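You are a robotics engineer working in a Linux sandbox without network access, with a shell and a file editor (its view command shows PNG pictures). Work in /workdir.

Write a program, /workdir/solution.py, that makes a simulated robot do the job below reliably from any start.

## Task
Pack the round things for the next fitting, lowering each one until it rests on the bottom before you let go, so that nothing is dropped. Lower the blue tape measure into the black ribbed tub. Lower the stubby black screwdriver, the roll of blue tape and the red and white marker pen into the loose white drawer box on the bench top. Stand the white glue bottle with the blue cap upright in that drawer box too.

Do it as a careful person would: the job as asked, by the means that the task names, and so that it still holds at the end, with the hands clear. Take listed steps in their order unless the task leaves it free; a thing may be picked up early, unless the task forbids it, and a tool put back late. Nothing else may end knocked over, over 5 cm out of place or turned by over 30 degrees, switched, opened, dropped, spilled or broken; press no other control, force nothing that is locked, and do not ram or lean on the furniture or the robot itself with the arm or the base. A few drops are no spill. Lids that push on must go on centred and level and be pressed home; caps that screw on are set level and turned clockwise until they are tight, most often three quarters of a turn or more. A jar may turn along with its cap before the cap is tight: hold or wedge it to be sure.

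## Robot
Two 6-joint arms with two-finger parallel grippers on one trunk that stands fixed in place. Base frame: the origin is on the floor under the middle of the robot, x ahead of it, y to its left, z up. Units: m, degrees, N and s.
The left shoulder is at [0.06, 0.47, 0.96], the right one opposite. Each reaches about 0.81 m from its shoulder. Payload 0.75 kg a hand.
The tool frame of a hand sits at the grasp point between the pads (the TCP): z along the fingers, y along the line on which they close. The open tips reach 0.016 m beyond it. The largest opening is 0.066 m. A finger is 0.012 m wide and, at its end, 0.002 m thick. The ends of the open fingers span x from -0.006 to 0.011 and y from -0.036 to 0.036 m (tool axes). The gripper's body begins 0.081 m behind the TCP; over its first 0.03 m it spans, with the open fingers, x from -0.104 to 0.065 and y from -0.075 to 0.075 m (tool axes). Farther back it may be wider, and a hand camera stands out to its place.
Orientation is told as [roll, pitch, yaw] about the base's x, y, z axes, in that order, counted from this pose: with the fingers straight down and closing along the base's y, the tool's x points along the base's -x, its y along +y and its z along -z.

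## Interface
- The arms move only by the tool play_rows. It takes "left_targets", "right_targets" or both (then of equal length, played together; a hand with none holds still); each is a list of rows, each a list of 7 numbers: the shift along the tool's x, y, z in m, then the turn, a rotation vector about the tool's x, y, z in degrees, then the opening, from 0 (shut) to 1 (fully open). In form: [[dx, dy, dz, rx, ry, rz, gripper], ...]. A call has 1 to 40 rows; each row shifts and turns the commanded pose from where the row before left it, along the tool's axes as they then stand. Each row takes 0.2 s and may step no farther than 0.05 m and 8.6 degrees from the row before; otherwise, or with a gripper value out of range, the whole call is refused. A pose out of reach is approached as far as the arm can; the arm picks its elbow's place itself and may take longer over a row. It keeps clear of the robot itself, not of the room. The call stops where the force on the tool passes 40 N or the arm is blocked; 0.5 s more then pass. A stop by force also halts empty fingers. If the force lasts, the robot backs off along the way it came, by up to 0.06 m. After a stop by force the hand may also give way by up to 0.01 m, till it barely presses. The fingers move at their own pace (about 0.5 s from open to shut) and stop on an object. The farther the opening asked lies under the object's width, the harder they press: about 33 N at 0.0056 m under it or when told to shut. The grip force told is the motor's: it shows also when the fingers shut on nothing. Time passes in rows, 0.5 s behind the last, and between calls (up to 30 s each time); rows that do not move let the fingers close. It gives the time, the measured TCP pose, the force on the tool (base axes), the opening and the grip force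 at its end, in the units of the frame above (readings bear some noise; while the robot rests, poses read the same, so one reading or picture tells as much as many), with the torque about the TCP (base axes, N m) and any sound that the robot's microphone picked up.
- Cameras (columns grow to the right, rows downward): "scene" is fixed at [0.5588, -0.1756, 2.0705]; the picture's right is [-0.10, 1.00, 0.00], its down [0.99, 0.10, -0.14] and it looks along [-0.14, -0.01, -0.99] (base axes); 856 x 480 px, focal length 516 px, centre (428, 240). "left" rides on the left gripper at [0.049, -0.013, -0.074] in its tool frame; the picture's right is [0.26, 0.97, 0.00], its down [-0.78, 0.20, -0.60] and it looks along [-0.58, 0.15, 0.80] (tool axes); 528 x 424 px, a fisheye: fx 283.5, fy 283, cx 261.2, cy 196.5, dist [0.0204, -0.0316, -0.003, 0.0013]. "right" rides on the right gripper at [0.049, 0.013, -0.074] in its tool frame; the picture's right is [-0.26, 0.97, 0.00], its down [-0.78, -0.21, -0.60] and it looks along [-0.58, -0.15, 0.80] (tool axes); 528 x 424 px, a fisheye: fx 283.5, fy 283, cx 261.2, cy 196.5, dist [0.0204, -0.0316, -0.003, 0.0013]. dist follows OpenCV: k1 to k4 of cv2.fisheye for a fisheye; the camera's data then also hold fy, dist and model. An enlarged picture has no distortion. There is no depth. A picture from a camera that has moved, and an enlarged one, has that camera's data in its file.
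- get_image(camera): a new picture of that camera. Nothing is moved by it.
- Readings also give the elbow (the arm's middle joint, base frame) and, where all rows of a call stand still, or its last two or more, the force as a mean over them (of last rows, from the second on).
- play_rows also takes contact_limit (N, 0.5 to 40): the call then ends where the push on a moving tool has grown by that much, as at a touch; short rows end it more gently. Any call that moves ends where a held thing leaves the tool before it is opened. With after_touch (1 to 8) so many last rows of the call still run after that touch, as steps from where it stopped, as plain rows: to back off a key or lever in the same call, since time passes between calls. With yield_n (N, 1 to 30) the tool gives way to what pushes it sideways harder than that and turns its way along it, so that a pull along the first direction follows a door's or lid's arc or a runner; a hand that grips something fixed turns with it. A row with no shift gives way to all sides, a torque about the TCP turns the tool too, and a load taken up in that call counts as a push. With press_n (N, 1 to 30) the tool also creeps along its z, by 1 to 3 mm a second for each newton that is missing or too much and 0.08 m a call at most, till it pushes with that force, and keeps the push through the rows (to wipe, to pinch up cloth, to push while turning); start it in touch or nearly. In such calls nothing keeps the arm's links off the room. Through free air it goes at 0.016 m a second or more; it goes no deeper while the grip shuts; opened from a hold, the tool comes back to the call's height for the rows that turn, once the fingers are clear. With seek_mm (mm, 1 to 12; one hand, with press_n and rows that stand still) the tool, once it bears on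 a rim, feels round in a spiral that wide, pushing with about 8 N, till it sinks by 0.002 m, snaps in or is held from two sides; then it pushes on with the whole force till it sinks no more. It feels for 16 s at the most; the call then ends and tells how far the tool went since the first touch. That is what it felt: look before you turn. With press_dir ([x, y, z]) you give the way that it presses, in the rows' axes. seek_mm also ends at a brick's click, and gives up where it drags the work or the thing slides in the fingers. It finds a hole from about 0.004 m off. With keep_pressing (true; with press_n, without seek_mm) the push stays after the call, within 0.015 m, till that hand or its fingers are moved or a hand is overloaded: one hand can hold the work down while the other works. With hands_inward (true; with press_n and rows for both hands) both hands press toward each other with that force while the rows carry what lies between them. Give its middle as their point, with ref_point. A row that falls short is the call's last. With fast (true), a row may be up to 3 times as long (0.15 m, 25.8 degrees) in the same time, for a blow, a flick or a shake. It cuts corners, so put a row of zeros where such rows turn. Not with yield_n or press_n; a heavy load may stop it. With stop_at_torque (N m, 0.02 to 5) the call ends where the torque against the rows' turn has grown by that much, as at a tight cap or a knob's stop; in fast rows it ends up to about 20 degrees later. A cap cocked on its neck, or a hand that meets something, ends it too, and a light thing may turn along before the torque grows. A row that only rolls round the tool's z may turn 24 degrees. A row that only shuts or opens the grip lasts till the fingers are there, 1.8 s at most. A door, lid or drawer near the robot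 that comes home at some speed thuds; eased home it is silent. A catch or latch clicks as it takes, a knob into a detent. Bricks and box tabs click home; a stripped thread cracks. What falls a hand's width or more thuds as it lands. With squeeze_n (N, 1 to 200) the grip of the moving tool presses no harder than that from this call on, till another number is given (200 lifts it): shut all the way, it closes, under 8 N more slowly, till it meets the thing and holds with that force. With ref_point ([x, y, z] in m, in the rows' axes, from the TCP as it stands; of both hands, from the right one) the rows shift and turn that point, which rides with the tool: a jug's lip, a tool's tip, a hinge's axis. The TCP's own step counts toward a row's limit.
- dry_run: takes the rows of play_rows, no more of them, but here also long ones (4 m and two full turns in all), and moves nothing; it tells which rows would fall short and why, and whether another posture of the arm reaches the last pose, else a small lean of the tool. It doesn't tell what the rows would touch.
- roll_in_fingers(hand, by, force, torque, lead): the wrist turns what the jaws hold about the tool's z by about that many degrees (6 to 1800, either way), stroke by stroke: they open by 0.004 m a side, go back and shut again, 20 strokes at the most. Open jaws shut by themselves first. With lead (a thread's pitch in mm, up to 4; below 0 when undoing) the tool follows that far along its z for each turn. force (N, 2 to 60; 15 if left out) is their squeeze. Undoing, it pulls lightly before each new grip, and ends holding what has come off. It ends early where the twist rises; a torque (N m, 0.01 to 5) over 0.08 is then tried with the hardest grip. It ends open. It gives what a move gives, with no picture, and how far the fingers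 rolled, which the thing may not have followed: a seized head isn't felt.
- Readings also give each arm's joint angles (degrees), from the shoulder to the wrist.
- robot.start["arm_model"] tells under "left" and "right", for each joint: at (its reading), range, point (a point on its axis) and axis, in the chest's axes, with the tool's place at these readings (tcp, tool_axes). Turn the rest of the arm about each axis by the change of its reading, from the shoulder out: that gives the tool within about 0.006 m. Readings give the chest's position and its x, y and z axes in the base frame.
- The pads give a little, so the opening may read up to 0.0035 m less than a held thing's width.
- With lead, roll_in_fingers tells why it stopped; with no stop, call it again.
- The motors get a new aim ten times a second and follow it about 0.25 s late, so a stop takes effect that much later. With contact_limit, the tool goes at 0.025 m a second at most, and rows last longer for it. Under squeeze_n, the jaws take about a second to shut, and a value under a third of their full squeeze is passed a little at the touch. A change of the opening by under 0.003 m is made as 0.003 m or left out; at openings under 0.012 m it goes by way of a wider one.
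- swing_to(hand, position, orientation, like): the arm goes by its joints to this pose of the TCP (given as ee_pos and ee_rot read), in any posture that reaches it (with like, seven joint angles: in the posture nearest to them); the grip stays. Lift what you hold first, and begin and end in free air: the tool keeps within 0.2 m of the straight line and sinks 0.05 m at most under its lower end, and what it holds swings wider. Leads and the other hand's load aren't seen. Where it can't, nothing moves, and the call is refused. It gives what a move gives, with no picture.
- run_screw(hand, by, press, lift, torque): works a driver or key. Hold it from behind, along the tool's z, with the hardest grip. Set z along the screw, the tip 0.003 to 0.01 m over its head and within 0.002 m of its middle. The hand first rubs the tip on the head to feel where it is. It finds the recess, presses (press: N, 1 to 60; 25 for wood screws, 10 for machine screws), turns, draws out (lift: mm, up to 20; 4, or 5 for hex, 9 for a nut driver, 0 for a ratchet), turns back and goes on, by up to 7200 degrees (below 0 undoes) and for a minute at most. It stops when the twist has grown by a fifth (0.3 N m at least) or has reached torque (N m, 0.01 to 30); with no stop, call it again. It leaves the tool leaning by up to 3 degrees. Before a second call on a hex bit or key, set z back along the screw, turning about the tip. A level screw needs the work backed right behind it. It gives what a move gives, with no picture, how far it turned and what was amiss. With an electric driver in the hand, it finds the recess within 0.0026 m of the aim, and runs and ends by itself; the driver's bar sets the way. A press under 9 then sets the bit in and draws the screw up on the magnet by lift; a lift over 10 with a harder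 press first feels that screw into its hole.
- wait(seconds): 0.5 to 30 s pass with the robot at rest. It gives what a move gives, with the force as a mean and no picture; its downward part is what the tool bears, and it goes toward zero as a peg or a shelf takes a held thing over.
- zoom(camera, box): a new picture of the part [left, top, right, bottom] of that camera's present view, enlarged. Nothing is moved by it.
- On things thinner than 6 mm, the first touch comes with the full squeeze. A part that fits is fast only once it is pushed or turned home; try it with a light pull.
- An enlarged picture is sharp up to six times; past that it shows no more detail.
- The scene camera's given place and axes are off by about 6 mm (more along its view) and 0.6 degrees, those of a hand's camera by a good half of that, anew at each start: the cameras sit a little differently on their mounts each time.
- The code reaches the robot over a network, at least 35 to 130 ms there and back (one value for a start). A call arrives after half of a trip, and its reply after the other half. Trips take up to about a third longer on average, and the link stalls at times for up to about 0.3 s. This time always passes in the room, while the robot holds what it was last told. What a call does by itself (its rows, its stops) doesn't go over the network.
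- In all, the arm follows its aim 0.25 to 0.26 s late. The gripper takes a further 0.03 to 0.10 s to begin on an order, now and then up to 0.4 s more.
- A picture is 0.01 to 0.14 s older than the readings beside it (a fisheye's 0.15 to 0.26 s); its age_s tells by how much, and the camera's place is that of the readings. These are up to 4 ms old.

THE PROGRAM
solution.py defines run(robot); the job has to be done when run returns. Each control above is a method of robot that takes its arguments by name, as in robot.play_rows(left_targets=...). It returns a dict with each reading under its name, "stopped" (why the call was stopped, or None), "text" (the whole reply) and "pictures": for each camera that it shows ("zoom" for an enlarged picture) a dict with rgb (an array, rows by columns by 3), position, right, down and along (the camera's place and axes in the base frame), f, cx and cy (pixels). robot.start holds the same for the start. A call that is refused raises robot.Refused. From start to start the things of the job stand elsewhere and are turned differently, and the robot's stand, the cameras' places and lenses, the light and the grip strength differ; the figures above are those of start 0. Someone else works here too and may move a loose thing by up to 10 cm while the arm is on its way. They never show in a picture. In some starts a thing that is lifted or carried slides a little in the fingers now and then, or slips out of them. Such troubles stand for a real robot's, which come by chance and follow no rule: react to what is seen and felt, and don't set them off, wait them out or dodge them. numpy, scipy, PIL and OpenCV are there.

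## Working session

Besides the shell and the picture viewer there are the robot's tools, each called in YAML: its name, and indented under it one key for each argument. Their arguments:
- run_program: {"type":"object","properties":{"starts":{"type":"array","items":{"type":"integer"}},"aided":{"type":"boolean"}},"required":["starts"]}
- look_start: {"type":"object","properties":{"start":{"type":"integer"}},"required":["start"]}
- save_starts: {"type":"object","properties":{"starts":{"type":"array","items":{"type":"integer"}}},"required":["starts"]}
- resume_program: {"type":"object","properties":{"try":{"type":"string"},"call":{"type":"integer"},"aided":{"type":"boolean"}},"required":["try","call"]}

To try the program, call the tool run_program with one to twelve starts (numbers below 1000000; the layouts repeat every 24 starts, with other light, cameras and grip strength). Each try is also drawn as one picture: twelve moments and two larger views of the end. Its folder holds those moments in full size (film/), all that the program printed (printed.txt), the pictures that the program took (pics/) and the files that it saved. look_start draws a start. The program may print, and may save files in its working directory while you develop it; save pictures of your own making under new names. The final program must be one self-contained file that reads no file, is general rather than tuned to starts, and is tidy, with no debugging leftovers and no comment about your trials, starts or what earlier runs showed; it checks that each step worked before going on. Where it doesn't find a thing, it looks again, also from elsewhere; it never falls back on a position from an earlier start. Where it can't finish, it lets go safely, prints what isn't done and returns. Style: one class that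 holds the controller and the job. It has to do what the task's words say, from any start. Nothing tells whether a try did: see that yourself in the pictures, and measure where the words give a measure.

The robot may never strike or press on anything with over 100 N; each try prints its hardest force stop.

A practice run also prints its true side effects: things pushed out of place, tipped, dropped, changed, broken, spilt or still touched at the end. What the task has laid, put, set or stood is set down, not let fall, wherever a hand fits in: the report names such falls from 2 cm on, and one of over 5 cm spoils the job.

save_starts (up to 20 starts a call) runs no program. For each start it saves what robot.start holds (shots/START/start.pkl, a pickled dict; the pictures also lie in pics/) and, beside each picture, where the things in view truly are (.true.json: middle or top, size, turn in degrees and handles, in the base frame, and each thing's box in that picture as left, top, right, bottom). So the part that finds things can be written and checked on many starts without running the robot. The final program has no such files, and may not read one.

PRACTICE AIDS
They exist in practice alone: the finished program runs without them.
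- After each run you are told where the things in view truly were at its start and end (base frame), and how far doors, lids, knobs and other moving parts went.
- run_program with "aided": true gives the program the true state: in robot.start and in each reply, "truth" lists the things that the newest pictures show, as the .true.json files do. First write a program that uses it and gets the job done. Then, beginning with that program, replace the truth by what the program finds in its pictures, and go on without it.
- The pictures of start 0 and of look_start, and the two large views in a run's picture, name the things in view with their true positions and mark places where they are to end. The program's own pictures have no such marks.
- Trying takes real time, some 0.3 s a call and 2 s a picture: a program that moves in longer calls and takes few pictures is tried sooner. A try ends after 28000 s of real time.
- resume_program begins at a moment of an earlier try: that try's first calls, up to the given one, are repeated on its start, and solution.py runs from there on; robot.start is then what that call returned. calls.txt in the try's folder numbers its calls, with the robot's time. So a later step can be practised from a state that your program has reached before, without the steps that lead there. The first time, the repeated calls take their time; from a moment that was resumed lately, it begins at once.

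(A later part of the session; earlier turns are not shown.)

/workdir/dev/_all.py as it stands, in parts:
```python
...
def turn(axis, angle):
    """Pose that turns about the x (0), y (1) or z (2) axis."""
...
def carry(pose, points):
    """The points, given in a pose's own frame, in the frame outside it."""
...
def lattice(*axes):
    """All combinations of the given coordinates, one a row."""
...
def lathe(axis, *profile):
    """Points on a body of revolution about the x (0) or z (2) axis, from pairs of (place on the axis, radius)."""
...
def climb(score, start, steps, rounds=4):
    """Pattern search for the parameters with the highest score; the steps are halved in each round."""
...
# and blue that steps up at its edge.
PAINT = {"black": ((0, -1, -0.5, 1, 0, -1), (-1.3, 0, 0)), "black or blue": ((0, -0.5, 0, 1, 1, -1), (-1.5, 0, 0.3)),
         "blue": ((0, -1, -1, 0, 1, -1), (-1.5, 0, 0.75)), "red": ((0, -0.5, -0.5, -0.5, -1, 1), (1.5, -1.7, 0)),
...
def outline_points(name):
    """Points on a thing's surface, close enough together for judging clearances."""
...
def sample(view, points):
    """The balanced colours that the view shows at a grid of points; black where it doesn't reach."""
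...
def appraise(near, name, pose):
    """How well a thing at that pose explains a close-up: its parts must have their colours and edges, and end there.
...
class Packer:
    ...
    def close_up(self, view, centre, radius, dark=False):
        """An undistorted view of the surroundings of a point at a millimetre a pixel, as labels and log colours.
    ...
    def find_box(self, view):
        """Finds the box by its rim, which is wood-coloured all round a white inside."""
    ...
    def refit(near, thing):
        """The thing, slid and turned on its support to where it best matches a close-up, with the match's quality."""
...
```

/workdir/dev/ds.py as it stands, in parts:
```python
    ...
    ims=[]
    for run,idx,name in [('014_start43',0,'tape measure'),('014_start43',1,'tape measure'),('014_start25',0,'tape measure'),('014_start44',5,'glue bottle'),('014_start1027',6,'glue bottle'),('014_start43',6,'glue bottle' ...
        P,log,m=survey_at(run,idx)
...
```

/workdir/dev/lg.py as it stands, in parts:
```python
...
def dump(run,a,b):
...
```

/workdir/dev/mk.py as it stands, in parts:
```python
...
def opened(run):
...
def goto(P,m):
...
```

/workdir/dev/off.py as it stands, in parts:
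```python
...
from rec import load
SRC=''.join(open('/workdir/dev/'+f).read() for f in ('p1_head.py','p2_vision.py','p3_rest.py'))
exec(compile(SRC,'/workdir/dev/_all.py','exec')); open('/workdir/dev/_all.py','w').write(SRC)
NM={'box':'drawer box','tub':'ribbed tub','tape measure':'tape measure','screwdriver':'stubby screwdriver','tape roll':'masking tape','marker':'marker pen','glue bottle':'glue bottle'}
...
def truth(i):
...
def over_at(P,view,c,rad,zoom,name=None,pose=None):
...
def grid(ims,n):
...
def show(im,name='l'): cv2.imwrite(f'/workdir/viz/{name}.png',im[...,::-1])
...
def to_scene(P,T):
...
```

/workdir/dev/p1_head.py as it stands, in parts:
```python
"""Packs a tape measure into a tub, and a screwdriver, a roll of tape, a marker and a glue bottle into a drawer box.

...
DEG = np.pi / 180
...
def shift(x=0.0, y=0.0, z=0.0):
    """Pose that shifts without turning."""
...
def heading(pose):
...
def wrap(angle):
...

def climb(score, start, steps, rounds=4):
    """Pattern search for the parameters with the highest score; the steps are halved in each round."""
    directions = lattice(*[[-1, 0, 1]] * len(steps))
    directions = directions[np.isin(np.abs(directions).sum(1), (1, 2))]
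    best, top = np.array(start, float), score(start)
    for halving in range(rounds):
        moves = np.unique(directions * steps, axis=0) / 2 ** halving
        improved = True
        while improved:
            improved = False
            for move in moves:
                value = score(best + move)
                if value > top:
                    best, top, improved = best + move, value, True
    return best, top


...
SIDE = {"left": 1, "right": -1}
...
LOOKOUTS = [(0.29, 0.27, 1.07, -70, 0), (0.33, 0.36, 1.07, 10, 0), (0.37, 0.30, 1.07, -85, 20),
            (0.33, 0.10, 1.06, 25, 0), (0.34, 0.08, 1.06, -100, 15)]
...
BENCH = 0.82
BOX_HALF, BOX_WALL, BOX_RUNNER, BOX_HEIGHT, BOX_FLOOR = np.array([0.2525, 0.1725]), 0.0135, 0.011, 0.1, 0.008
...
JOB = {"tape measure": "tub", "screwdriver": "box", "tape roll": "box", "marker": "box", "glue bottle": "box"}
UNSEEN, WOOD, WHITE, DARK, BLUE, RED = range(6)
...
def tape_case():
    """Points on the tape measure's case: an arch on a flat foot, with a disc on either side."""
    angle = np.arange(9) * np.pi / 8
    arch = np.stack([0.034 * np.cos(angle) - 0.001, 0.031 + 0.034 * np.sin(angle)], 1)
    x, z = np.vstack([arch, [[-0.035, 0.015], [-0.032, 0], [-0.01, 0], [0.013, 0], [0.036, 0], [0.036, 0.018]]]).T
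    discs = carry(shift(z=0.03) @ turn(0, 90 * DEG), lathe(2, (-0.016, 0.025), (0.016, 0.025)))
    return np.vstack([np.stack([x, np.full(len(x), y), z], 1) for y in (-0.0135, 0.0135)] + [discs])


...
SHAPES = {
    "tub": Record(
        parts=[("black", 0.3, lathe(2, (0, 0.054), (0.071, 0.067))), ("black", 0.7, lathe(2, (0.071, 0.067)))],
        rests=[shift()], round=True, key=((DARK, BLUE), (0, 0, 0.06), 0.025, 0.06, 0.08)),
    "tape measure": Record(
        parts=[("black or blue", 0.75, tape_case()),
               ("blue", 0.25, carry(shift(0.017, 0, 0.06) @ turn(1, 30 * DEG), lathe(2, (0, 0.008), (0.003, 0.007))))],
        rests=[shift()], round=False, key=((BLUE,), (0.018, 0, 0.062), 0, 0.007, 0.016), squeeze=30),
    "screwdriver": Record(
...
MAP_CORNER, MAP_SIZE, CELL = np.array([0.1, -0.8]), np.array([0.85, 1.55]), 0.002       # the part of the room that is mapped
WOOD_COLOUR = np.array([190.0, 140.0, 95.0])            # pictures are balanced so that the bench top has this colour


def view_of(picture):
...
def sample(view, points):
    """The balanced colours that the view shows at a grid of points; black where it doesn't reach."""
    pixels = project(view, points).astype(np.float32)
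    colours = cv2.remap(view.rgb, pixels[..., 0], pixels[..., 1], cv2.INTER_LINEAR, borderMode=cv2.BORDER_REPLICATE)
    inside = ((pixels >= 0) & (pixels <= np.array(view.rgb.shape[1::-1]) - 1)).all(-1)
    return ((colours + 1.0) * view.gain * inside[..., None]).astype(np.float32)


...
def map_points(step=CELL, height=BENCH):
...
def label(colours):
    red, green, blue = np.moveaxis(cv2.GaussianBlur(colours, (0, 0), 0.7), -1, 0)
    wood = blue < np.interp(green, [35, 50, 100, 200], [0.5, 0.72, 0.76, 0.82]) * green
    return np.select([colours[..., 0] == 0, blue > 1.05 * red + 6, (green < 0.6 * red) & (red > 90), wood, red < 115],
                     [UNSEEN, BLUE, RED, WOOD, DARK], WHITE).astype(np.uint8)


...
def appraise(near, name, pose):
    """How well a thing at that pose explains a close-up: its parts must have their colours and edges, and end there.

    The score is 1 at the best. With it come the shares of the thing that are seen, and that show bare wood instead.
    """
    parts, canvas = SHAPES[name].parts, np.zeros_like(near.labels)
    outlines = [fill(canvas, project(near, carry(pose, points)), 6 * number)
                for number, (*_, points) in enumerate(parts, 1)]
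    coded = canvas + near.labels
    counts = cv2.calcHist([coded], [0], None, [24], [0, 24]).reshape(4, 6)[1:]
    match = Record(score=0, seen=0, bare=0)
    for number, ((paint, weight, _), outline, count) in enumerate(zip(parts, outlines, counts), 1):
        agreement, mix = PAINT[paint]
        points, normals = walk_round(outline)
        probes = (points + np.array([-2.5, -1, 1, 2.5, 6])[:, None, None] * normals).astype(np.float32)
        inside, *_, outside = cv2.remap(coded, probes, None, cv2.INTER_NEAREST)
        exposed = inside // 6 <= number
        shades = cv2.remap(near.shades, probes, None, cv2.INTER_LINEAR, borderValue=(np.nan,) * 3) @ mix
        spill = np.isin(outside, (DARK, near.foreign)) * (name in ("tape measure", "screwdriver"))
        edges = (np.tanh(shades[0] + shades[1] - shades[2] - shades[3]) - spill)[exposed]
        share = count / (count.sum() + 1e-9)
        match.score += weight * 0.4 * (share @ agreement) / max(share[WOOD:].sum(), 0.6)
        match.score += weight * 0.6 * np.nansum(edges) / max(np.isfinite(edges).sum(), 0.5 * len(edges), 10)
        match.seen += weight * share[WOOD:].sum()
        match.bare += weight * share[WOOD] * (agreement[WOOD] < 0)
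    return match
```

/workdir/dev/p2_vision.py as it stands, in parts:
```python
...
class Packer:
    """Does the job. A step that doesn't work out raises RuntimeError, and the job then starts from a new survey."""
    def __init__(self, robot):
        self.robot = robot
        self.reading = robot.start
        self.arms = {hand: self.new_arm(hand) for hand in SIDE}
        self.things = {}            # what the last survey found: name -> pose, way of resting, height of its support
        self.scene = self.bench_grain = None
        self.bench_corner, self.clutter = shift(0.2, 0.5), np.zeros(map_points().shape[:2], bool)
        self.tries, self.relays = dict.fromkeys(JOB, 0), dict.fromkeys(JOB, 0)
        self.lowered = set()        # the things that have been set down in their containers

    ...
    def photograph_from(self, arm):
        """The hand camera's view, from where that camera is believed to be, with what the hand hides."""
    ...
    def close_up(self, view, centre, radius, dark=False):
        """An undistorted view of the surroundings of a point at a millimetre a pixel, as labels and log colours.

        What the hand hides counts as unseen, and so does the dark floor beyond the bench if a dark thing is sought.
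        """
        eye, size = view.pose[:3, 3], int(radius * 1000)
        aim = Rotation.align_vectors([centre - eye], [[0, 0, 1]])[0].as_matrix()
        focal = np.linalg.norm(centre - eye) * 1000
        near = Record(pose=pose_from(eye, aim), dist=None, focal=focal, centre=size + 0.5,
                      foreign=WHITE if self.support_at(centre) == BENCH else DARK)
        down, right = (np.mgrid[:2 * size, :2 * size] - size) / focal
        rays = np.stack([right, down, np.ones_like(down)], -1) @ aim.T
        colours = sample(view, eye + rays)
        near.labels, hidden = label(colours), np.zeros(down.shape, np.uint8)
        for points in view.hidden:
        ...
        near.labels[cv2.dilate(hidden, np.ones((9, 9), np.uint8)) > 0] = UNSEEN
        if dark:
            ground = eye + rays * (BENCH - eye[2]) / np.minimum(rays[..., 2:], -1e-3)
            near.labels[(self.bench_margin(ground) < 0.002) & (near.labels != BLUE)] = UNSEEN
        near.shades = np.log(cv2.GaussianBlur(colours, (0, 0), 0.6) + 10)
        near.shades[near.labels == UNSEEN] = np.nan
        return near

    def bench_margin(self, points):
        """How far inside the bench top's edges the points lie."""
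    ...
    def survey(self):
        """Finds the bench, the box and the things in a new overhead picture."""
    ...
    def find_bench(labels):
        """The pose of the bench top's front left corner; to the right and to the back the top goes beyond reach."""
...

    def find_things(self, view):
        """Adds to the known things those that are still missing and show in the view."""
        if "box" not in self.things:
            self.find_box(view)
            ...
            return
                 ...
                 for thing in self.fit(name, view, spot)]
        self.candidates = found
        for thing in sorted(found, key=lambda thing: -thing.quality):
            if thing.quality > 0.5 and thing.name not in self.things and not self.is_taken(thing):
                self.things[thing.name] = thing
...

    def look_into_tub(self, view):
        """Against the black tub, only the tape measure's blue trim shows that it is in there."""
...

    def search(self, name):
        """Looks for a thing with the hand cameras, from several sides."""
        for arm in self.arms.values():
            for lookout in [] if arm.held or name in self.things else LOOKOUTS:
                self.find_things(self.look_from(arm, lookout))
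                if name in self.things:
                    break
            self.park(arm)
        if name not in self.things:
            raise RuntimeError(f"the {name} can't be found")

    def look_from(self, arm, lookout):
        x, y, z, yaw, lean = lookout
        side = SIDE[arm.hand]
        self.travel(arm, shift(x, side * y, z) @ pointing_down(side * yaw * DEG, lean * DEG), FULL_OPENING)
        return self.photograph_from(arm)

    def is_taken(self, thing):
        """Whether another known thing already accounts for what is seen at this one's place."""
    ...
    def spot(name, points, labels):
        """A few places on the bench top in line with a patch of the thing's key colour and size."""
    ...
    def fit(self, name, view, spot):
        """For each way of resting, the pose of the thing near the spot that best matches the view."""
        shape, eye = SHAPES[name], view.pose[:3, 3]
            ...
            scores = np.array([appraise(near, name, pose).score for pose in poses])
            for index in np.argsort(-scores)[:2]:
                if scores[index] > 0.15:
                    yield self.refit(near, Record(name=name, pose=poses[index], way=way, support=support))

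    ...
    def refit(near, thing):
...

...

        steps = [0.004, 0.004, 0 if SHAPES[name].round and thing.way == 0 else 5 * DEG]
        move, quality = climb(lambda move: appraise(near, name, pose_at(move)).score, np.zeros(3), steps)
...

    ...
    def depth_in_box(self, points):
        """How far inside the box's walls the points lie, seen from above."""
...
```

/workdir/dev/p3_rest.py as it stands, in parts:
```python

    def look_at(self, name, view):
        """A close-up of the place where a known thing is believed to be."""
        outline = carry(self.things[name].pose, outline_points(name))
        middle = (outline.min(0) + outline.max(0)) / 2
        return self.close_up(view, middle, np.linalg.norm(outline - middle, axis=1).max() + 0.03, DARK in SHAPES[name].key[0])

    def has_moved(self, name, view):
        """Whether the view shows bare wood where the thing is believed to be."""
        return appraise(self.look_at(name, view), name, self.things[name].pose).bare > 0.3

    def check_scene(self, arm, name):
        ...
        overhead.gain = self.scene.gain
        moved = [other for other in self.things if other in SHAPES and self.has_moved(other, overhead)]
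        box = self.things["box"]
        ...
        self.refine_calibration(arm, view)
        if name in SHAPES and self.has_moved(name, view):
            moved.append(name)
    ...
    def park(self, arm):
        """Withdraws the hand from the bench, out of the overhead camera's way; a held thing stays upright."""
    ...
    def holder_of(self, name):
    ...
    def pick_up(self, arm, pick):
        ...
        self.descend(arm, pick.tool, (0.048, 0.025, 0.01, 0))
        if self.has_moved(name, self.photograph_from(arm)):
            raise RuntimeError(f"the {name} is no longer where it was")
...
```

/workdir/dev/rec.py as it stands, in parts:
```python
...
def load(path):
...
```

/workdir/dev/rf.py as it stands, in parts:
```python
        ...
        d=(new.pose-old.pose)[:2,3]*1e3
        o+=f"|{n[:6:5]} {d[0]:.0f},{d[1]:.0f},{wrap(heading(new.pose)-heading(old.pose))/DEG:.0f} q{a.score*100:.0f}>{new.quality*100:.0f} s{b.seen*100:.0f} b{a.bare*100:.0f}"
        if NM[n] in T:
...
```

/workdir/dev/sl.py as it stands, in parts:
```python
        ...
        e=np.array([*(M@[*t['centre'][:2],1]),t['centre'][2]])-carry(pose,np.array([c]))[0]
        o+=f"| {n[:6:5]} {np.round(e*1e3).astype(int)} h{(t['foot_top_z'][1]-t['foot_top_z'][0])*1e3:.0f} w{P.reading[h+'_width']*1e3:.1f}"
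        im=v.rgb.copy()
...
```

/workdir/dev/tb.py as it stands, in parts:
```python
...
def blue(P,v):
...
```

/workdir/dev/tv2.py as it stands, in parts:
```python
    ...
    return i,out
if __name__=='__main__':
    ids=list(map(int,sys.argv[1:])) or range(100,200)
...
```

```bash
cd /workdir/dev; cat > cs.py <<'E'
from off import *
np.set_printoptions(suppress=True,precision=2,linewidth=170)
import re
S={k:[] for k in ('floor','floor99','cap','cap20','button','roll','tub','tub99','case','body','screw99')}
for f in sorted(glob.glob('cache/sv/*.pkl')):
    d=pickle.load(open(f,'rb')); v=d['view']; th=d['things']
    if len(th)<7: continue
    def col(n,pts):
        c=sample(v,carry(th[n].pose,np.array(pts,float))[None])[0]; return c
    def ratio(c,p=50): return np.percentile((c[:,2])/c[:,0],p),np.percentile(c[:,2]-c[:,0],p),np.median(c[:,0])
    dsc=lambda r,z,x=0: lattice(np.linspace(-r,r,5)+x,np.linspace(-r,r,5),[z])
    fl=col('box',lattice(np.linspace(-.2,.2,20),np.linspace(-.12,.12,12),[0.008])); fl=fl[(fl[:,0]>110)]
    S['floor'].append(ratio(fl)); S['floor99'].append(ratio(fl,90))
    c=col('glue bottle',np.vstack([dsc(0.005,0.165),dsc(0.008,0.142)])); S['cap'].append(ratio(c)); S['cap20'].append(ratio(c,20))
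    S['roll'].append(ratio(col('tape roll',lathe(2,(0.024,0.049)))))
    c=col('tub',lathe(2,(0.071,0.064),(0.05,0.056))); S['tub'].append(ratio(c)); S['tub99'].append(ratio(c,95))
    S['body'].append(ratio(col('glue bottle',lathe(2,(0.118,0.021)))))
    S['screw99'].append(ratio(col('screwdriver',dsc(0.007,0.015,-0.025)),90))
for k,a in S.items():
    if a: a=np.array(a); print(k,len(a),'b/r',np.percentile(a[:,0],[0,3,50,97,100]),'b-r',np.percentile(a[:,1],[0,3,50,97,100]).round(0),'r',np.percentile(a[:,2],[0,50,100]).round(0))
E
python cs.py
```

```text
floor 117 b/r [0.73 0.73 0.77 0.8  0.81] b-r [-59. -59. -53. -43. -41.] r [205. 224. 239.]
floor99 117 b/r [0.75 0.75 0.78 0.82 0.82] b-r [-57. -56. -49. -39. -38.] r [205. 224. 239.]
cap 117 b/r [1.06 1.21 1.61 1.68 1.69] b-r [ 8. 25. 43. 49. 49.] r [ 64.  74. 144.]
cap20 117 b/r [1.05 1.19 1.52 1.61 1.62] b-r [ 7. 21. 33. 41. 46.] r [ 64.  74. 144.]
roll 117 b/r [0.5  1.3  1.55 1.84 1.84] b-r [-90.  28.  42.  52.  54.] r [ 60.  78. 174.]
tub 117 b/r [0.72 0.73 0.77 0.81 0.82] b-r [-13. -12.  -8.  -6.  -5.] r [30. 39. 57.]
tub99 117 b/r [0.82 0.83 0.87 0.93 0.94] b-r [-7. -7. -5. -2. -1.] r [30. 39. 57.]
body 117 b/r [0.74 0.75 0.78 0.83 0.86] b-r [-54. -53. -48. -39. -28.] r [197. 209. 230.]
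screw99 117 b/r [0.51 0.62 0.69 0.79 0.84] b-r [-97. -59. -19. -15. -13.] r [ 61.  70. 205.]
```

```bash
cd /workdir/dev; cp p1_head.py p1.bak3; cp p2_vision.py p2.bak3; cp p3_rest.py p3.bak3; python - <<'E'
import re
def sub(f,a,b):
    s=open(f).read(); assert s.count(a)==1,(f,a,s.count(a)); open(f,'w').write(s.replace(a,b))
f='p1_head.py'
sub(f,'''key=((BLUE,), (0.018, 0, 0.062), 0, 0.007, 0.016), squeeze=30),''','''key=((DARK, BLUE), (0, 0, 0.05), 0, 0.016, 0.045), squeeze=30),''')
sub(f,'''    colours = cv2.remap(view.rgb, pixels[..., 0], pixels[..., 1], cv2.INTER_LINEAR, borderMode=cv2.BORDER_REPLICATE)
    inside = ((pixels >= 0) & (pixels <= np.array(view.rgb.shape[1::-1]) - 1)).all(-1)
    return ((colours + 1.0) * view.gain * inside[..., None]).astype(np.float32)
''','''    raw = cv2.remap(view.rgb, pixels[..., 0], pixels[..., 1], cv2.INTER_LINEAR, borderMode=cv2.BORDER_REPLICATE)
    inside = ((pixels >= 0) & (pixels <= np.array(view.rgb.shape[1::-1]) - 1)).all(-1)
    colours = (raw + 1.0) * view.gain * inside[..., None]
    return np.maximum(colours, (raw > 240) * colours[..., 2:] * GREY).astype(np.float32)
''')
sub(f,'''    """The balanced colours that the view shows at a grid of points; black where it doesn't reach."""''',
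'''    """The balanced colours that the view shows at a grid of points; black where it doesn't reach.

    A burnt-out channel counts as no darker than in a grey, since its gain would otherwise tint the highlights blue.
    """''')
sub(f,'''has this colour
''','''has this colour
GREY = np.array([1.28, 1.14, 1.0])                      # white, grey and black then have these proportions
''')
sub(f,'blue > 1.05 * red + 6','blue > 0.92 * red + 5')
sub(f,'(DARK, near.foreign))','(DARK, RED, near.foreign))')
f='p2_vision.py'
sub(f,'''        What the hand hides counts as unseen, and so does the dark floor beyond the bench if a dark thing is sought.''',
'''        Unseen is what the hand or the box's walls hide, and the dark floor beyond the bench if a dark thing is sought.''')
sub(f,'''        if dark:
            ground = eye + rays * (BENCH - eye[2]) / np.minimum(rays[..., 2:], -1e-3)
            near.labels[(self.bench_margin(ground) < 0.002) & (near.labels != BLUE)] = UNSEEN
''','''        ground, level, rim = (eye + rays * (height - eye[2]) / np.minimum(rays[..., 2:], -1e-3)
                              for height in (BENCH, centre[2], BENCH + BOX_HEIGHT))
        if centre[2] < BENCH + BOX_HEIGHT:
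            least, most = np.sort([self.depth_in_box(level), self.depth_in_box(rim)], 0)
            near.labels[(least < 0.002) & (most > -BOX_WALL - 0.002)] = UNSEEN
        if dark:
            near.labels[(self.bench_margin(ground) < 0.002) & (near.labels != BLUE)] = UNSEEN
''')
E
cat > tv3.py <<'E'
"""survey on every logged mosaic"""
from off import *
from multiprocessing import Pool
cv2.setNumThreads(1)
def packer_at(f,prior=False):
    d=pickle.load(open(f,'rb')); d0=d if d['start'] else pickle.load(open(f[:f.rindex('_')]+'_0.pkl','rb'))
    P=Packer(Record(start=d0['start'])); P.arms=d['arms']
    P.bench_corner=P.find_bench(label(sample(d0['view'],map_points()))); P.bench_grain=0
    P.photograph_scene=lambda:d['view']
    if prior: P.things=d['things']
    return P,d
def one(f):
    P,d=packer_at(f); T=d['T']; t=time.time(); P.survey(); out={'t':time.time()-t}
    if 'box' not in P.things: return f,'no box'
    out['box']=P.things['box'].quality; ts=to_scene(P,T)
    for n in SHAPES:
        if NM[n] not in T or P.holder_of(n): continue
        pose=ts(n); pose=shift(z=T[NM[n]]['foot_top_z'][0]-BENCH)@pose@SHAPES[n].rests[0]
        near=lambda th: th.way==0 and np.linalg.norm((th.pose-pose)[:2,3])<0.02
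        good=max([th.quality for th in P.candidates if th.name==n and near(th)],default=0)
        bad=max([th.quality for th in P.candidates if th.name==n and not near(th)],default=0)
        res='ok' if n in P.things and near(P.things[n]) else 'WRONG' if n in P.things else 'miss'
        intub=n=='tape measure' and abs(pose[2,3]-0.824)<0.002
        err=(np.linalg.norm((P.things[n].pose-pose)[:2,3])*1e3,0 if SHAPES[n].round else abs(wrap(2*(heading(P.things[n].pose)-heading(pose))))/2/DEG) if res=='ok' and not intub else (0,0)
        out[n]=(res,1 if intub else good,bad,err,pose)
    return f,out
if __name__=='__main__':
    fs=sorted(glob.glob('cache/sv/'+(sys.argv[1] if sys.argv[1:] else '*')+'.pkl'))
    R=dict(Pool(2).map(one,fs)); pickle.dump(R,open('cache/tv3.pkl','wb')); sh=lambda f:f[9:-4].replace('start','')
    for i,o in R.items():
        if isinstance(o,str): print(i,o)
    R={i:o for i,o in R.items() if not isinstance(o,str)}
    print(len(R),'time',np.mean([o['t'] for o in R.values()]),'box',np.sort([o['box'] for o in R.values()])[:5].round(2))
    for n in SHAPES:
        vis=[(sh(i),*o[n]) for i,o in R.items() if n in o]
        print(n,'good',np.percentile([v[2] for v in vis],[0,5,50]).round(2),'bad',np.percentile([v[3] for v in vis],[50,95,100]).round(2),
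          'err',np.percentile([v[4] for v in vis],[90,100],axis=0).T.round(1).tolist(),'fails',[(v[0],v[1],round(float(v[2]),2)) for v in vis if v[1]!='ok'],
          'weakest',min(vis,key=lambda v:v[2])[0],'baddest',max(vis,key=lambda v:v[3])[0],'worst',max(vis,key=lambda v:v[4])[0])
E
time python tv3.py
```

```text
189 time 3.6668992698507963 box [0.63 0.64 0.64 0.64 0.64]
tub good [0.58 0.62 0.73] bad [0.   0.51 0.54] err [[5.0, 8.9], [0.0, 0.0]] fails [] weakest 012_6_0 baddest 012_1_5 worst 012_7_3
tape measure good [0.5  0.65 1.  ] bad [0.35 0.43 0.55] err [[2.6, 7.6], [0.8, 11.7]] fails [] weakest 012_1_0 baddest 013_9_2 worst 014_25_3
screwdriver good [0.61 0.72 0.84] bad [0.36 0.67 0.69] err [[3.0, 5.6], [2.2, 7.3]] fails [] weakest 013_10_1 baddest 013_15_4 worst 012_4_1
tape roll good [0.8  0.84 0.92] bad [0. 0. 0.] err [[1.1, 3.4], [0.0, 0.0]] fails [] weakest 014_1027_6 baddest 011_0_0 worst 014_46_3
marker good [0.76 0.81 0.88] bad [0.5  0.57 0.62] err [[2.1, 6.2], [1.1, 1.5]] fails [] weakest 013_13_6 baddest 014_47_2 worst 012_7_3
glue bottle good [0.51 0.66 0.74] bad [0.45 0.66 0.68] err [[2.2, 8.5], [0.0, 0.0]] fails [] weakest 012_4_5 baddest 014_43_1 worst 012_7_3
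real	6m28.002s
user	12m23.986s
sys	0m13.625s
```

```bash
cd /workdir/dev; cat > v3.py <<'E'
from tv3 import *
R=pickle.load(open('cache/tv3.pkl','rb')); ims=[]
for a in sys.argv[1:]:
    i,n,kind=a.split(':'); f='cache/sv/'+i.replace('_','_start',1)+'.pkl'; n=[k for k in SHAPES if k.replace(' ','').startswith(n)][0]
    P,d=packer_at(f); P.survey(); pose=R[f][n][4]
    c=[t for t in P.candidates if t.name==n and ((t.way==0 and np.linalg.norm((t.pose-pose)[:2,3])<0.02)==(kind=='g'))]
    if c: th=max(c,key=lambda t:t.quality); print(a,round(th.quality,2),th.way,((th.pose-pose)[:3,3]*1e3).round(0)); pose=th.pose
    o=over_at(P,P.scene,carry(pose,outline_points(n)).mean(0),0.11,1,n,pose)
    cv2.putText(o[0],a,(2,14),0,0.45,(255,255,0),1); ims+=o
show(grid(ims,6))
E
python v3.py 012_6_0:tub:g 012_1_5:tub:b 012_1_0:tapem:g 013_9_2:tapem:b 014_25_3:tapem:g 013_10_1:s:g 013_15_4:s:b 012_4_1:s:g 014_47_2:m:b 012_4_5:g:g 014_43_1:g:b 014_43_1:g:g
```

```text
012_6_0:tub:g 0.58 0 [-0. -1.  0.]
012_1_5:tub:b 0.54 0 [-31.  -1.   0.]
012_1_0:tapem:g 0.5 0 [-1. -2.  0.]
013_9_2:tapem:b 0.55 0 [-41. 136.  -4.]
014_25_3:tapem:g 0.52 0 [-7. -3.  0.]
013_10_1:s:g 0.61 0 [0. 2. 0.]
013_15_4:s:b 0.69 0 [43.  9.  0.]
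012_4_1:s:g 0.75 0 [ 6. -1.  0.]
014_47_2:m:b 0.62 0 [37.  2.  0.]
012_4_5:g:g 0.51 0 [-1. -0.  0.]
014_43_1:g:b 0.68 1 [ 31. -53.  28.]
014_43_1:g:g 0.77 0 [-0.  0.  0.]
```

View /workdir/viz/l.png

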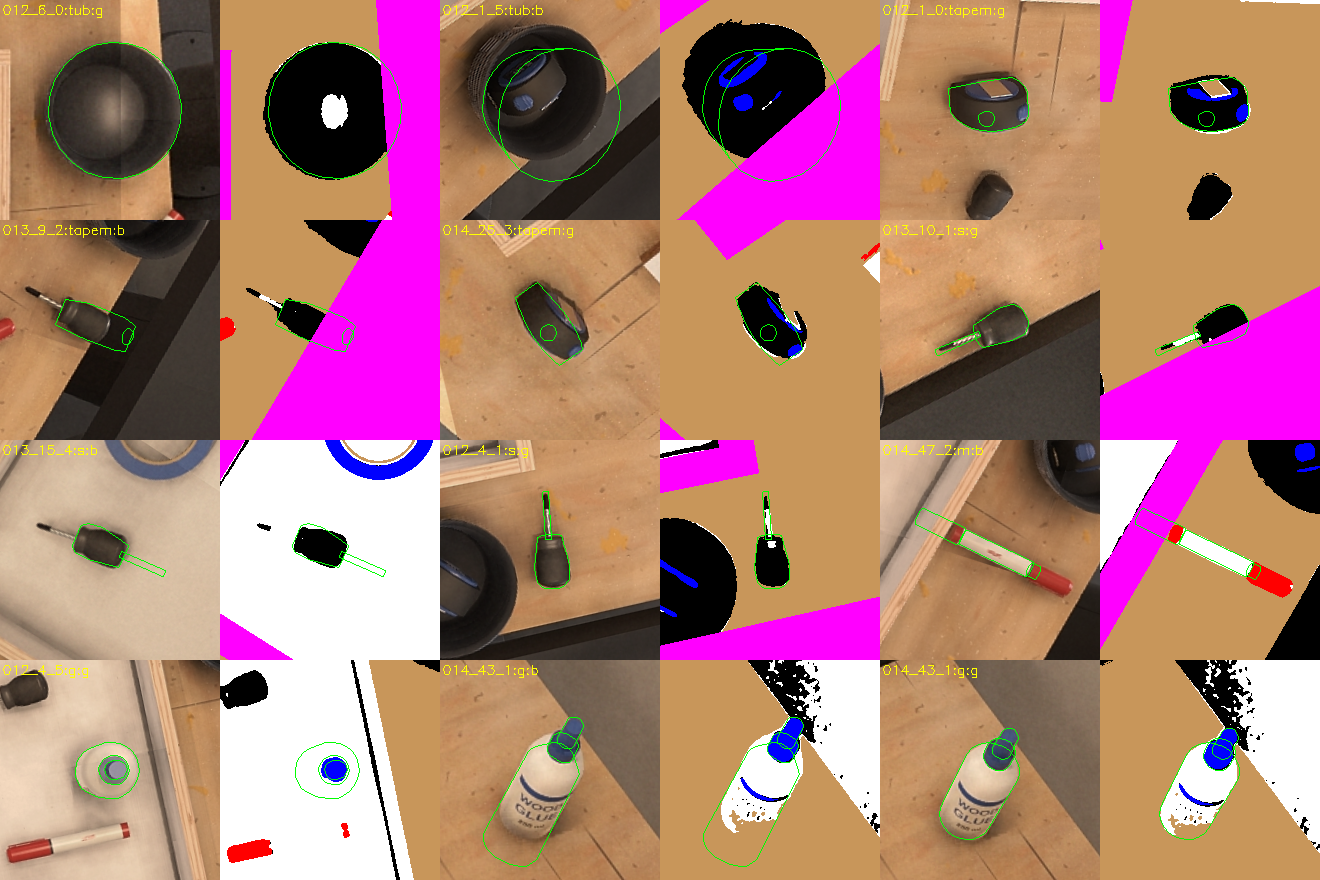

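```bash
cd /workdir/dev; cat > tm.py <<'E'
from tv3 import *
R=pickle.load(open('cache/tv3.pkl','rb')); data=[]; seen=set()
for f,o in R.items():
    if 'tape measure' in o and abs(o['tape measure'][4][2,3]-0.82)<0.002:
        pose=o['tape measure'][4]; sig=(f[:f.rindex('_')],round(pose[0,3],2))
        if sig in seen: continue
        seen.add(sig); P,d=packer_at(f); P.scene=d['view']; P.find_box(P.scene)
        data.append((P.close_up(P.scene,pose[:3,3]+[0,0,0.04],0.08,True),pose))
print(len(data))
def setm(p):
    bx,bz,tilt,br,hw,dr,dz,dw=p
    angle = np.arange(9) * np.pi / 8
    arch = np.stack([0.034 * np.cos(angle) - 0.001, 0.031 + 0.034 * np.sin(angle)], 1)
    x, z = np.vstack([arch, [[-0.035, 0.015], [-0.032, 0], [-0.01, 0], [0.013, 0], [0.036, 0], [0.036, 0.018]]]).T
    discs = carry(shift(z=dz) @ turn(0, 90 * DEG), lathe(2, (-dw, dr), (dw, dr)))
    case=np.vstack([np.stack([x, np.full(len(x), y), z], 1) for y in (-hw, hw)] + [discs])
    SHAPES['tape measure'].parts=[("black or blue",0.75,case),("blue",0.25,carry(shift(bx,0,bz)@turn(1,tilt*DEG),lathe(2,(0,br),(0.003,br-0.001))))]
p=np.array([0.017,0.06,30,0.008,0.0135,0.025,0.03,0.016]); st=np.array([0.002,0.002,10,0.001,0.001,0.002,0.002,0.001])
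poses=[q for _,q in data]
for it in range(3):
    setm(p); th=[Packer.refit(n,Record(name='tape measure',pose=q,way=0,support=BENCH)) for (n,_),q in zip(data,poses)]; poses=[t.pose for t in th]
    print(p.round(4).tolist(),np.percentile([t.quality for t in th],[0,10,50]).round(3),np.mean([np.linalg.norm((t.pose-q)[:2,3]) for t,(_,q) in zip(th,data)]).round(4))
    def sc(p): setm(p); return np.mean([appraise(n,'tape measure',q).score for (n,_),q in zip(data,poses)])
    p,_=climb(sc,p,st,2)
print(p.round(4).tolist())
E
time python tm.py
```

```text
29
[0.017, 0.06, 30.0, 0.008, 0.0135, 0.025, 0.03, 0.016] [0.611 0.647 0.702] 0.0027
[0.019, 0.057, 35.0, 0.0085, 0.0145, 0.018, 0.035, 0.018] [0.647 0.703 0.776] 0.0022
[0.02, 0.057, 30.0, 0.0085, 0.0145, 0.019, 0.036, 0.018] [0.677 0.708 0.786] 0.002
[0.02, 0.058, 35.0, 0.0085, 0.0145, 0.018, 0.04, 0.018]
real	0m38.170s
user	0m43.134s
sys	0m0.618s
```

```bash
cd /workdir/dev; cat > ed.py <<'E'
def sub(f,a,b):
    s=open(f).read(); assert s.count(a)==1,(f,a,s.count(a)); open(f,'w').write(s.replace(a,b))
E
python - <<'E'
from ed import sub
f='p1_head.py'
sub(f,'''carry(shift(z=0.03) @ turn(0, 90 * DEG), lathe(2, (-0.016, 0.025), (0.016, 0.025)))''','''carry(shift(z=0.034) @ turn(0, 90 * DEG), lathe(2, (-0.0175, 0.021), (0.0175, 0.021)))''')
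sub(f,'for y in (-0.0135, 0.0135)]','for y in (-0.0145, 0.0145)]')
sub(f,'carry(shift(0.017, 0, 0.06) @ turn(1, 30 * DEG), lathe(2, (0, 0.008), (0.003, 0.007)))','carry(shift(0.02, 0, 0.057) @ turn(1, 33 * DEG), lathe(2, (0, 0.0085), (0.003, 0.0075)))')
f='p2_vision.py'
sub(f,'''        self.things = {}
        self.find_things(self.scene)
''','''        expected, self.things = self.things, {}
        self.find_things(self.scene, expected)
''')
sub(f,'''    def find_things(self, view):
        """Adds to the known things those that are still missing and show in the view."""
''','''    def find_things(self, view, expected=()):
        """Adds to the known things those that are still missing and show in the view.

        A match is the more credible if the thing rests in its usual way, and if it is where it was expected.
        """
''')
sub(f,'''        self.candidates = found
        for thing in sorted(found, key=lambda thing: -thing.quality):
''','''        found += [self.refit(self.look_at(expected[name], view), expected[name]) for name in missing if name in expected]
        for thing in found:
            stayed = thing.name in expected and np.linalg.norm((thing.pose - expected[thing.name].pose)[:3, 3]) < 0.012
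            thing.quality += 0.08 * stayed - 0.06 * thing.way
        self.candidates = found
        for thing in sorted(found, key=lambda thing: -thing.quality):
''')
sub(f,'''            for index in np.argsort(-scores)[:2]:
''','''            for index in {scores.argmax(), np.argmax(scores - (np.cos(yaws - yaws[scores.argmax()]) > 0))}:
''')
sub(f,'''        """For each way of resting, the pose of the thing near the spot that best matches the view."""''',
'''        """For each way of resting and either way round, the pose of the thing near the spot that best matches the view."""''')
sub(f,'''                self.find_things(self.look_from(arm, lookout))
''','''                view = self.look_from(arm, lookout)
                view.hidden += [carry(thing.pose, points) for other, thing in self.things.items() if other in JOB
                                for *_, points in SHAPES[other].parts]
                self.find_things(view)
''')
f='p3_rest.py'
sub(f,'''    def look_at(self, name, view):
        """A close-up of the place where a known thing is believed to be."""
        outline = carry(self.things[name].pose, outline_points(name))
''','''    def look_at(self, thing, view):
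        """A close-up of the place where a thing is believed to be."""
        name = thing.name
        outline = carry(thing.pose, outline_points(name))
''')
sub(f,'self.look_at(name, view), name','self.look_at(self.things[name], view), name')
E
cat > tv4.py <<'E'
"""hand-camera search: drop one thing from the known and look for it in the calibration views"""
from mk import *
from multiprocessing import Pool
cv2.setNumThreads(1)
def one(run):
    P,log,marks=opened(run); known=dict(P.things)
    m=[m for m in marks if m[1]=='check'][0]; goto(P,m); P.things=known; P.robot.i=0; out=[]
    views=[]
    for h in SIDE:
        P.reading[f'{h}_width']=0.066
        views+=[P.photograph_from(P.arms[h]) for _ in LOOKOUTS]
    for name in SHAPES:
        if name not in known: continue
        for k,v in enumerate(views):
            P.things={n:t for n,t in known.items() if n!=name}
            v=Record(**vars(v)); v.hidden=v.hidden+[carry(t.pose,p) for o,t in P.things.items() if o in JOB for *_,p in SHAPES[o].parts]
            P.find_things(v)
            if name in P.things:
                th=P.things[name]; e=np.linalg.norm((th.pose-known[name].pose)[:3,3]); dy=0 if SHAPES[name].round else abs(wrap(2*(heading(th.pose)-heading(known[name].pose))))/2/DEG
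                out.append((run,name,k,getattr(th,'quality',0),e,dy,th.pose,th.way))
            else: out.append((run,name,k,0,np.nan,0,None,0))
    return out
if __name__=='__main__':
    runs=sys.argv[1:] or ['014_start25','014_start44','014_start43','012_start1','012_start4','013_start9','013_start13','014_start30']
    R=sum(Pool(2).map(one,runs),[]); pickle.dump(R,open('cache/tv4.pkl','wb'))
    for run in runs:
        s=run[4:].replace('start','')
        for n in SHAPES:
            r=[x for x in R if x[0]==run and x[1]==n and x[6] is not None]
            s+=f' |{n[:6:5]} '+' '.join(f"{x[2]}:q{x[3]*100:.0f}e{x[4]*1e3:.0f}"+(f'y{x[5]:.0f}' if x[5]>8 else '') for x in r)
        print(s)
E
time python tv4.py
```

```text
25 |t 2:q83e6 4:q75e8 5:q72e2 6:q71e2 8:q67e2 |tm 0:q54e10 2:q59e10 4:q75e7 5:q82e1 6:q83e1 9:q53e242y46 |sd 2:q66e876 4:q70e630y13 5:q81e1 6:q86e1 7:q59e266y27 8:q77e3 |tr 0:q91e0 1:q87e0 3:q95e1 5:q80e1 7:q73e1 9:q89e1 |mr 0:q84e1 1:q75e1 2:q78e1 3:q74e3 4:q86e2 5:q76e2 7:q76e2 8:q64e7 9:q83e3 |gb 0:q52e33
44 |t 4:q73e8 5:q71e2 8:q66e1 |tm 2:q58e7y71 4:q77e4 5:q80e2 6:q79e1 |sd 2:q51e2 4:q69e3 5:q71e2 6:q74e1 7:q59e4 8:q63e7y8 |tr 0:q92e0 1:q90e1 3:q97e0 5:q85e6 7:q76e3 9:q92e3 |mr 0:q59e2 4:q88e1 5:q58e3 9:q84e1 |gb 0:q65e3 1:q82e1
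43 |t 0:q69e4 2:q79e6 4:q63e7 5:q72e4 6:q65e3 7:q69e6 8:q65e4 |tm 4:q54e3 5:q82e2 6:q67e1 7:q83e1 8:q87e1 |sd 2:q63e875y71 4:q57e2 5:q78e2 6:q78e3 7:q60e233y64 8:q62e645y44 |tr 0:q91e1 1:q88e0 2:q85e2 3:q90e1 5:q87e2 7:q81e3 9:q93e2 |mr 2:q72e2 3:q73e2 9:q76e1 |gb 0:q71e2 1:q86e1
1 |t 2:q80e9 4:q73e8 5:q75e4 6:q75e5 7:q69e7 8:q67e5 |tm  |sd 2:q61e849 4:q69e1 5:q78e1 6:q81e1 7:q65e270y9 8:q68e1 9:q51e255y37 |tr 0:q93e1 1:q89e0 3:q96e0 5:q87e1 7:q82e1 9:q93e1 |mr 0:q84e1 1:q71e1 2:q79e1 3:q74e3 4:q86e1 5:q79e1 7:q79e1 8:q60e7 9:q85e2 |gb 1:q78e3
4 |t 0:q52e4 2:q59e7 4:q59e4 7:q58e9 8:q61e2 |tm 0:q61e11 2:q64e15 4:q75e7 5:q79e2 6:q83e2 |sd 2:q64e743y15 4:q74e517y30 5:q79e2 6:q67e140 7:q72e3 8:q76e0 |tr 0:q93e2 1:q68e1 2:q53e1 3:q96e1 7:q73e7 9:q87e2 |mr 0:q61e2 3:q74e2 5:q61e6 7:q56e6 9:q85e1 |gb 1:q83e1 3:q64e118
9 |t 0:q70e4 2:q84e2 4:q71e2 5:q76e3 8:q67e3 9:q52e2 |tm 0:q52e16y32 2:q51e12y24 4:q58e12y27 5:q69e2 7:q84e3 8:q65e1 |sd 0:q68e0 2:q54e1 4:q70e2 5:q72e4 6:q76e4 8:q51e592y80 |tr 0:q93e1 1:q92e1 3:q61e1 5:q75e2 7:q69e4 9:q87e1 |mr 0:q85e1 1:q84e1 2:q80e1 3:q82e1 5:q66e2 7:q64e4 9:q75e2 |gb 
13 |t 5:q71e2 6:q65e2 7:q71e4 8:q67e2 |tm 0:q64e7 5:q75e2 6:q80e2 |sd 1:q55e674y71 2:q64e567y76 3:q72e94y15 4:q69e520y50 5:q84e3 6:q81e2 7:q51e1 |tr 0:q85e1 1:q84e1 2:q86e2 3:q94e0 5:q90e1 7:q85e3 9:q95e1 |mr 0:q77e1 1:q73e0 2:q73e1 3:q88e1 4:q63e5 5:q74e1 7:q71e2 9:q79e1 |gb 
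30 |t 0:q53e18 2:q66e4 4:q67e2 5:q75e3 7:q53e23 8:q66e4 9:q77e4 |tm 4:q64e4 5:q74e1 6:q71e2 7:q71e2 8:q77e3 |sd 0:q70e2 3:q54e28 4:q78e3 5:q78e2 6:q55e196y10 7:q71e2 8:q75e2 |tr 0:q84e2 1:q81e1 3:q67e2 5:q87e5 7:q82e3 9:q91e1 |mr 0:q75e2 2:q79e1 3:q87e2 5:q61e12 9:q81e1 |gb 1:q87e3
real	2m3.954s
user	3m47.772s
sys	0m1.194s
```

```bash
cd /workdir/dev; python - <<'E'
from ed import sub
f='p2_vision.py'
s=open(f).read()
a=s.index('    def find_things(self'); b=s.index('    def look_into_tub')
s=s[:a]+'''    def find_things(self, views, expected=()):
        """Adds to the known things those that are still missing, show in a view and are contradicted by none."""
        for view in views:
            if "box" not in self.things:
                self.find_box(view)
        if "box" not in self.things:
            return
        missing = [name for name in SHAPES if name not in self.things and not self.holder_of(name)]
        found = [thing for view in views for thing in self.matches(missing, view, expected)]
        self.candidates = found
        for thing in sorted(found, key=lambda thing: -thing.quality):
            if thing.quality > 0.5 and thing.name not in self.things and not self.is_taken(thing):
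                if not any(self.is_bare(thing, view) for view in views):
                    self.things[thing.name] = thing
        for view in views:
            if "tub" in self.things and "tape measure" in missing:
                self.look_into_tub(view)

    def matches(self, names, view, expected):
        """What could be the named things. It counts for a match if it rests in the usual way, or where it was expected."""
        points = map_points()
        labels = label(sample(view, points))
        labels[(self.bench_margin(points) < 0) & (labels < BLUE)] = UNSEEN
        found = [thing for name in names for spot in self.spot(name, points, labels) for thing in self.fit(name, view, spot)]
        found += [self.refit(self.look_at(expected[name], view), expected[name]) for name in names if name in expected]
        for thing in found:
            stayed = thing.name in expected and np.linalg.norm((thing.pose - expected[thing.name].pose)[:3, 3]) < 0.012
            thing.quality += 0.08 * stayed - 0.06 * thing.way
        return found

'''+s[b:]
a=s.index('    def search(self'); b=s.index('    def look_from')
s=s[:a]+'''    def search(self, name):
        """Looks for a missing thing with the hand cameras, from several sides."""
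        views = []
        for arm in self.arms.values():
            if not arm.held:
                views += [self.look_from(arm, lookout) for lookout in LOOKOUTS]
                self.park(arm)
        for view in views:
            view.hidden += [carry(thing.pose, points) for other, thing in self.things.items() if other in JOB
                            for *_, points in SHAPES[other].parts]
        self.find_things([self.scene] + views)
        if name not in self.things:
            raise RuntimeError(f"the {name} can't be found")

'''+s[b:]
s=s.replace('self.find_things(self.scene, expected)','self.find_things([self.scene], expected)')
open(f,'w').write(s)
f='p3_rest.py'
sub(f,'''    def has_moved(self, name, view):
        """Whether the view shows bare wood where the thing is believed to be."""
        return appraise(self.look_at(self.things[name], view), name, self.things[name].pose).bare > 0.3
''','''    def is_bare(self, thing, view):
        """Whether the view shows bare wood where the thing is believed to be."""
        return appraise(self.look_at(thing, view), thing.name, thing.pose).bare > 0.3
''')
sub(f,'''[other for other in self.things if other in SHAPES and self.has_moved(other, overhead)]''','''[other for other, thing in self.things.items() if other in SHAPES and self.is_bare(thing, overhead)]''')
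sub(f,'''if name in SHAPES and self.has_moved(name, view):''','''if name in SHAPES and self.is_bare(self.things[name], view):''')
sub(f,'''if self.has_moved(name, self.photograph_from(arm)):''','''if self.is_bare(self.things[name], self.photograph_from(arm)):''')
E
cat > tv4.py <<'E'
"""hand-camera search: drop one thing from the known (and blank it from the overhead view) and look for it in the calibration views"""
from mk import *
from multiprocessing import Pool
cv2.setNumThreads(1)
def one(run):
    P,log,marks=opened(run); known=dict(P.things)
    m=[m for m in marks if m[1]=='check'][0]; goto(P,m); P.things=known; P.robot.i=0; out=run[4:].replace('start','')
    views=[]
    for h in SIDE:
        P.reading[f'{h}_width']=0.066
        views+=[P.photograph_from(P.arms[h]) for _ in LOOKOUTS]
    for name in SHAPES:
        if name not in known: out+=' | not known '+name; continue
        P.things={n:t for n,t in known.items() if n!=name}
        hid=[carry(t.pose,p) for o,t in P.things.items() if o in JOB for *_,p in SHAPES[o].parts]
        vs=[Record(**{**vars(v),'hidden':v.hidden+hid}) for v in views]
        sc=Record(**{**vars(P.scene),'hidden':[carry(known[name].pose,p) for *_,p in SHAPES[name].parts]})
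        P.find_things([sc]+vs)
        E=lambda th:np.linalg.norm((th.pose-known[name].pose)[:3,3])
        bad=[t.quality for t in P.candidates if t.name==name and t.quality>0.5 and E(t)>0.04 and not any(P.is_bare(t,v) for v in [sc]+vs)]
        out+=f' |{name[:6:5]} '+(f"q{P.things[name].quality*100:.0f} e{E(P.things[name])*1e3:.0f}" if name in P.things else 'MISS')+(f' bad{max(bad)*100:.0f}' if bad else '')
    return out
if __name__=='__main__':
    runs=sys.argv[1:] or ['014_start25','014_start44','014_start43','012_start1','012_start4','013_start9','013_start13','014_start30']
    print('\n'.join(Pool(2).map(one,runs)))
E
time python tv4.py
```

```text
25 |t q83 e6 |tm q83 e1 bad53 |sd q86 e1 bad70 |tr q95 e1 |mr q86 e2 |gb q52 e33
44 |t q73 e8 |tm q80 e2 |sd q74 e1 bad59 |tr q97 e0 |mr q88 e1 |gb q82 e1 bad55
43 |t q79 e6 |tm q87 e1 |sd q78 e3 bad60 |tr q93 e2 |mr q76 e1 |gb q86 e1
1 |t q80 e9 | not known tape measure |sd q81 e1 bad65 |tr q96 e0 |mr q86 e1 |gb q78 e3 bad58
4 |t q61 e2 |tm q83 e2 |sd q79 e2 bad74 |tr q96 e1 |mr q85 e1 |gb q83 e1 bad64
9 |t q84 e2 |tm q84 e3 |sd q76 e4 bad51 |tr q93 e1 |mr q85 e1 |gb MISS
13 |t q71 e2 |tm q80 e2 |sd q84 e3 bad69 |tr q95 e1 |mr q88 e1 |gb MISS
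30 |t q77 e4 |tm q77 e3 |sd q78 e2 bad60 |tr q91 e1 |mr q87 e2 |gb q87 e3 bad53
real	2m29.043s
user	4m30.720s
sys	0m0.892s
```

```bash
cd /workdir/dev; python - <<'E'
from mk import *
P,log,marks=opened('012_start1')
print({n:round(t.quality,2) for n,t in P.things.items()})
for t in P.candidates:
    if t.name=='tape measure' and t.quality>0.3: print(round(t.quality,2),t.pose[:3,3],heading(t.pose)/DEG,P.is_taken(t),appraise(P.look_at(t,P.scene),t.name,t.pose))
print(truth(1)['tape measure'])
E
```

```text
{'box': np.float32(0.92), 'tape roll': np.float64(0.96), 'screwdriver': np.float64(0.88), 'marker': np.float64(0.86), 'glue bottle': np.float64(0.77), 'tub': np.float64(0.68)}
0.39 [ 0.411 -0.32   0.82 ] -113.12500000000003 False namespace(score=np.float64(0.37385296458569783), seen=np.float32(1.0), bare=np.float32(0.122146025))
0.4 [ 0.407 -0.329  0.82 ] 73.74999999999999 False namespace(score=np.float64(0.39910033449241067), seen=np.float32(1.0), bare=np.float32(0.10126372))
{'name': 'tape measure', 'centre': [0.421, -0.33, 0.853], 'size': [0.072, 0.032, 0.067], 'yaw': -83.0, 'tilt': 1, 'foot_top_z': [0.82, 0.887], 'box': [254, 232, 288, 254]}
```

```bash
cd /workdir/dev; python - <<'E'
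from ed import sub
sub('p2_vision.py','steps = [0.004, 0.004, 0 if SHAPES[name].round and thing.way == 0 else 5 * DEG]','steps = [0.008, 0.008, 0 if SHAPES[name].round and thing.way == 0 else 14 * DEG]')
sub('p1_head.py','def climb(score, start, steps, rounds=4):','def climb(score, start, steps, rounds=5):')
E
(time python tv3.py; time python tv2.py) > /tmp/tv.txt 2>&1; cat /tmp/tv.txt
```

```text
Still running in the background as job /tmp/bash_jobs.1000/e65f32eb14e7 (pid 6532).
```

```bash
cat /tmp/tv.txt
```

```text
189 time 3.9350765747998757 box [0.63 0.64 0.64 0.64 0.64]
tub good [0.58 0.62 0.74] bad [0.   0.39 0.54] err [[4.9, 8.9], [0.0, 0.0]] fails [] weakest 012_6_0 baddest 012_1_5 worst 012_7_3
tape measure good [0.56 0.75 1.  ] bad [0.34 0.44 0.5 ] err [[1.8, 9.3], [0.5, 20.4]] fails [] weakest 013_11_0 baddest 013_9_2 worst 013_11_0
screwdriver good [0.61 0.72 0.84] bad [0.65 0.68 0.7 ] err [[2.7, 5.5], [2.4, 7.1]] fails [] weakest 013_10_1 baddest 012_3_5 worst 012_4_2
tape roll good [0.8  0.84 0.92] bad [0. 0. 0.] err [[1.1, 3.4], [0.0, 0.0]] fails [] weakest 014_1027_6 baddest 011_0_0 worst 014_46_3
marker good [0.76 0.81 0.88] bad [0.5  0.57 0.62] err [[2.2, 6.3], [1.1, 1.6]] fails [] weakest 013_13_6 baddest 014_47_2 worst 012_7_3
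glue bottle good [0.51 0.66 0.74] bad [0.41 0.6  0.62] err [[2.2, 8.5], [0.0, 0.0]] fails [] weakest 012_4_5 baddest 014_43_1 worst 012_7_3

real	6m49.816s
user	13m8.259s
sys	0m13.153s
179 no box
time 4.563448371309223 box [0.53 0.57 0.57 0.57 0.6 ]
tub 50 good pct [0.59 0.67 0.71] bad pct [0.   0.49 0.52] fails [] wrong while hidden []
tape measure 95 good pct [0.56 0.65 0.73] bad pct [0.24 0.57 0.62] fails [] wrong while hidden [187]
screwdriver 78 good pct [0.52 0.57 0.69] bad pct [0.44 0.51 0.63] fails [] wrong while hidden [172]
tape roll 69 good pct [0.78 0.82 0.87] bad pct [0. 0. 0.] fails [] wrong while hidden []
marker 77 good pct [0.69 0.74 0.83] bad pct [0.35 0.49 0.6 ] fails [] wrong while hidden []
glue bottle 95 good pct [0.62 0.65 0.69] bad pct [0.42 0.59 0.7 ] fails [(192, 'WRONG', 0.7)] wrong while hidden []

real	3m52.937s
user	7m21.264s
sys	0m5.597s
```

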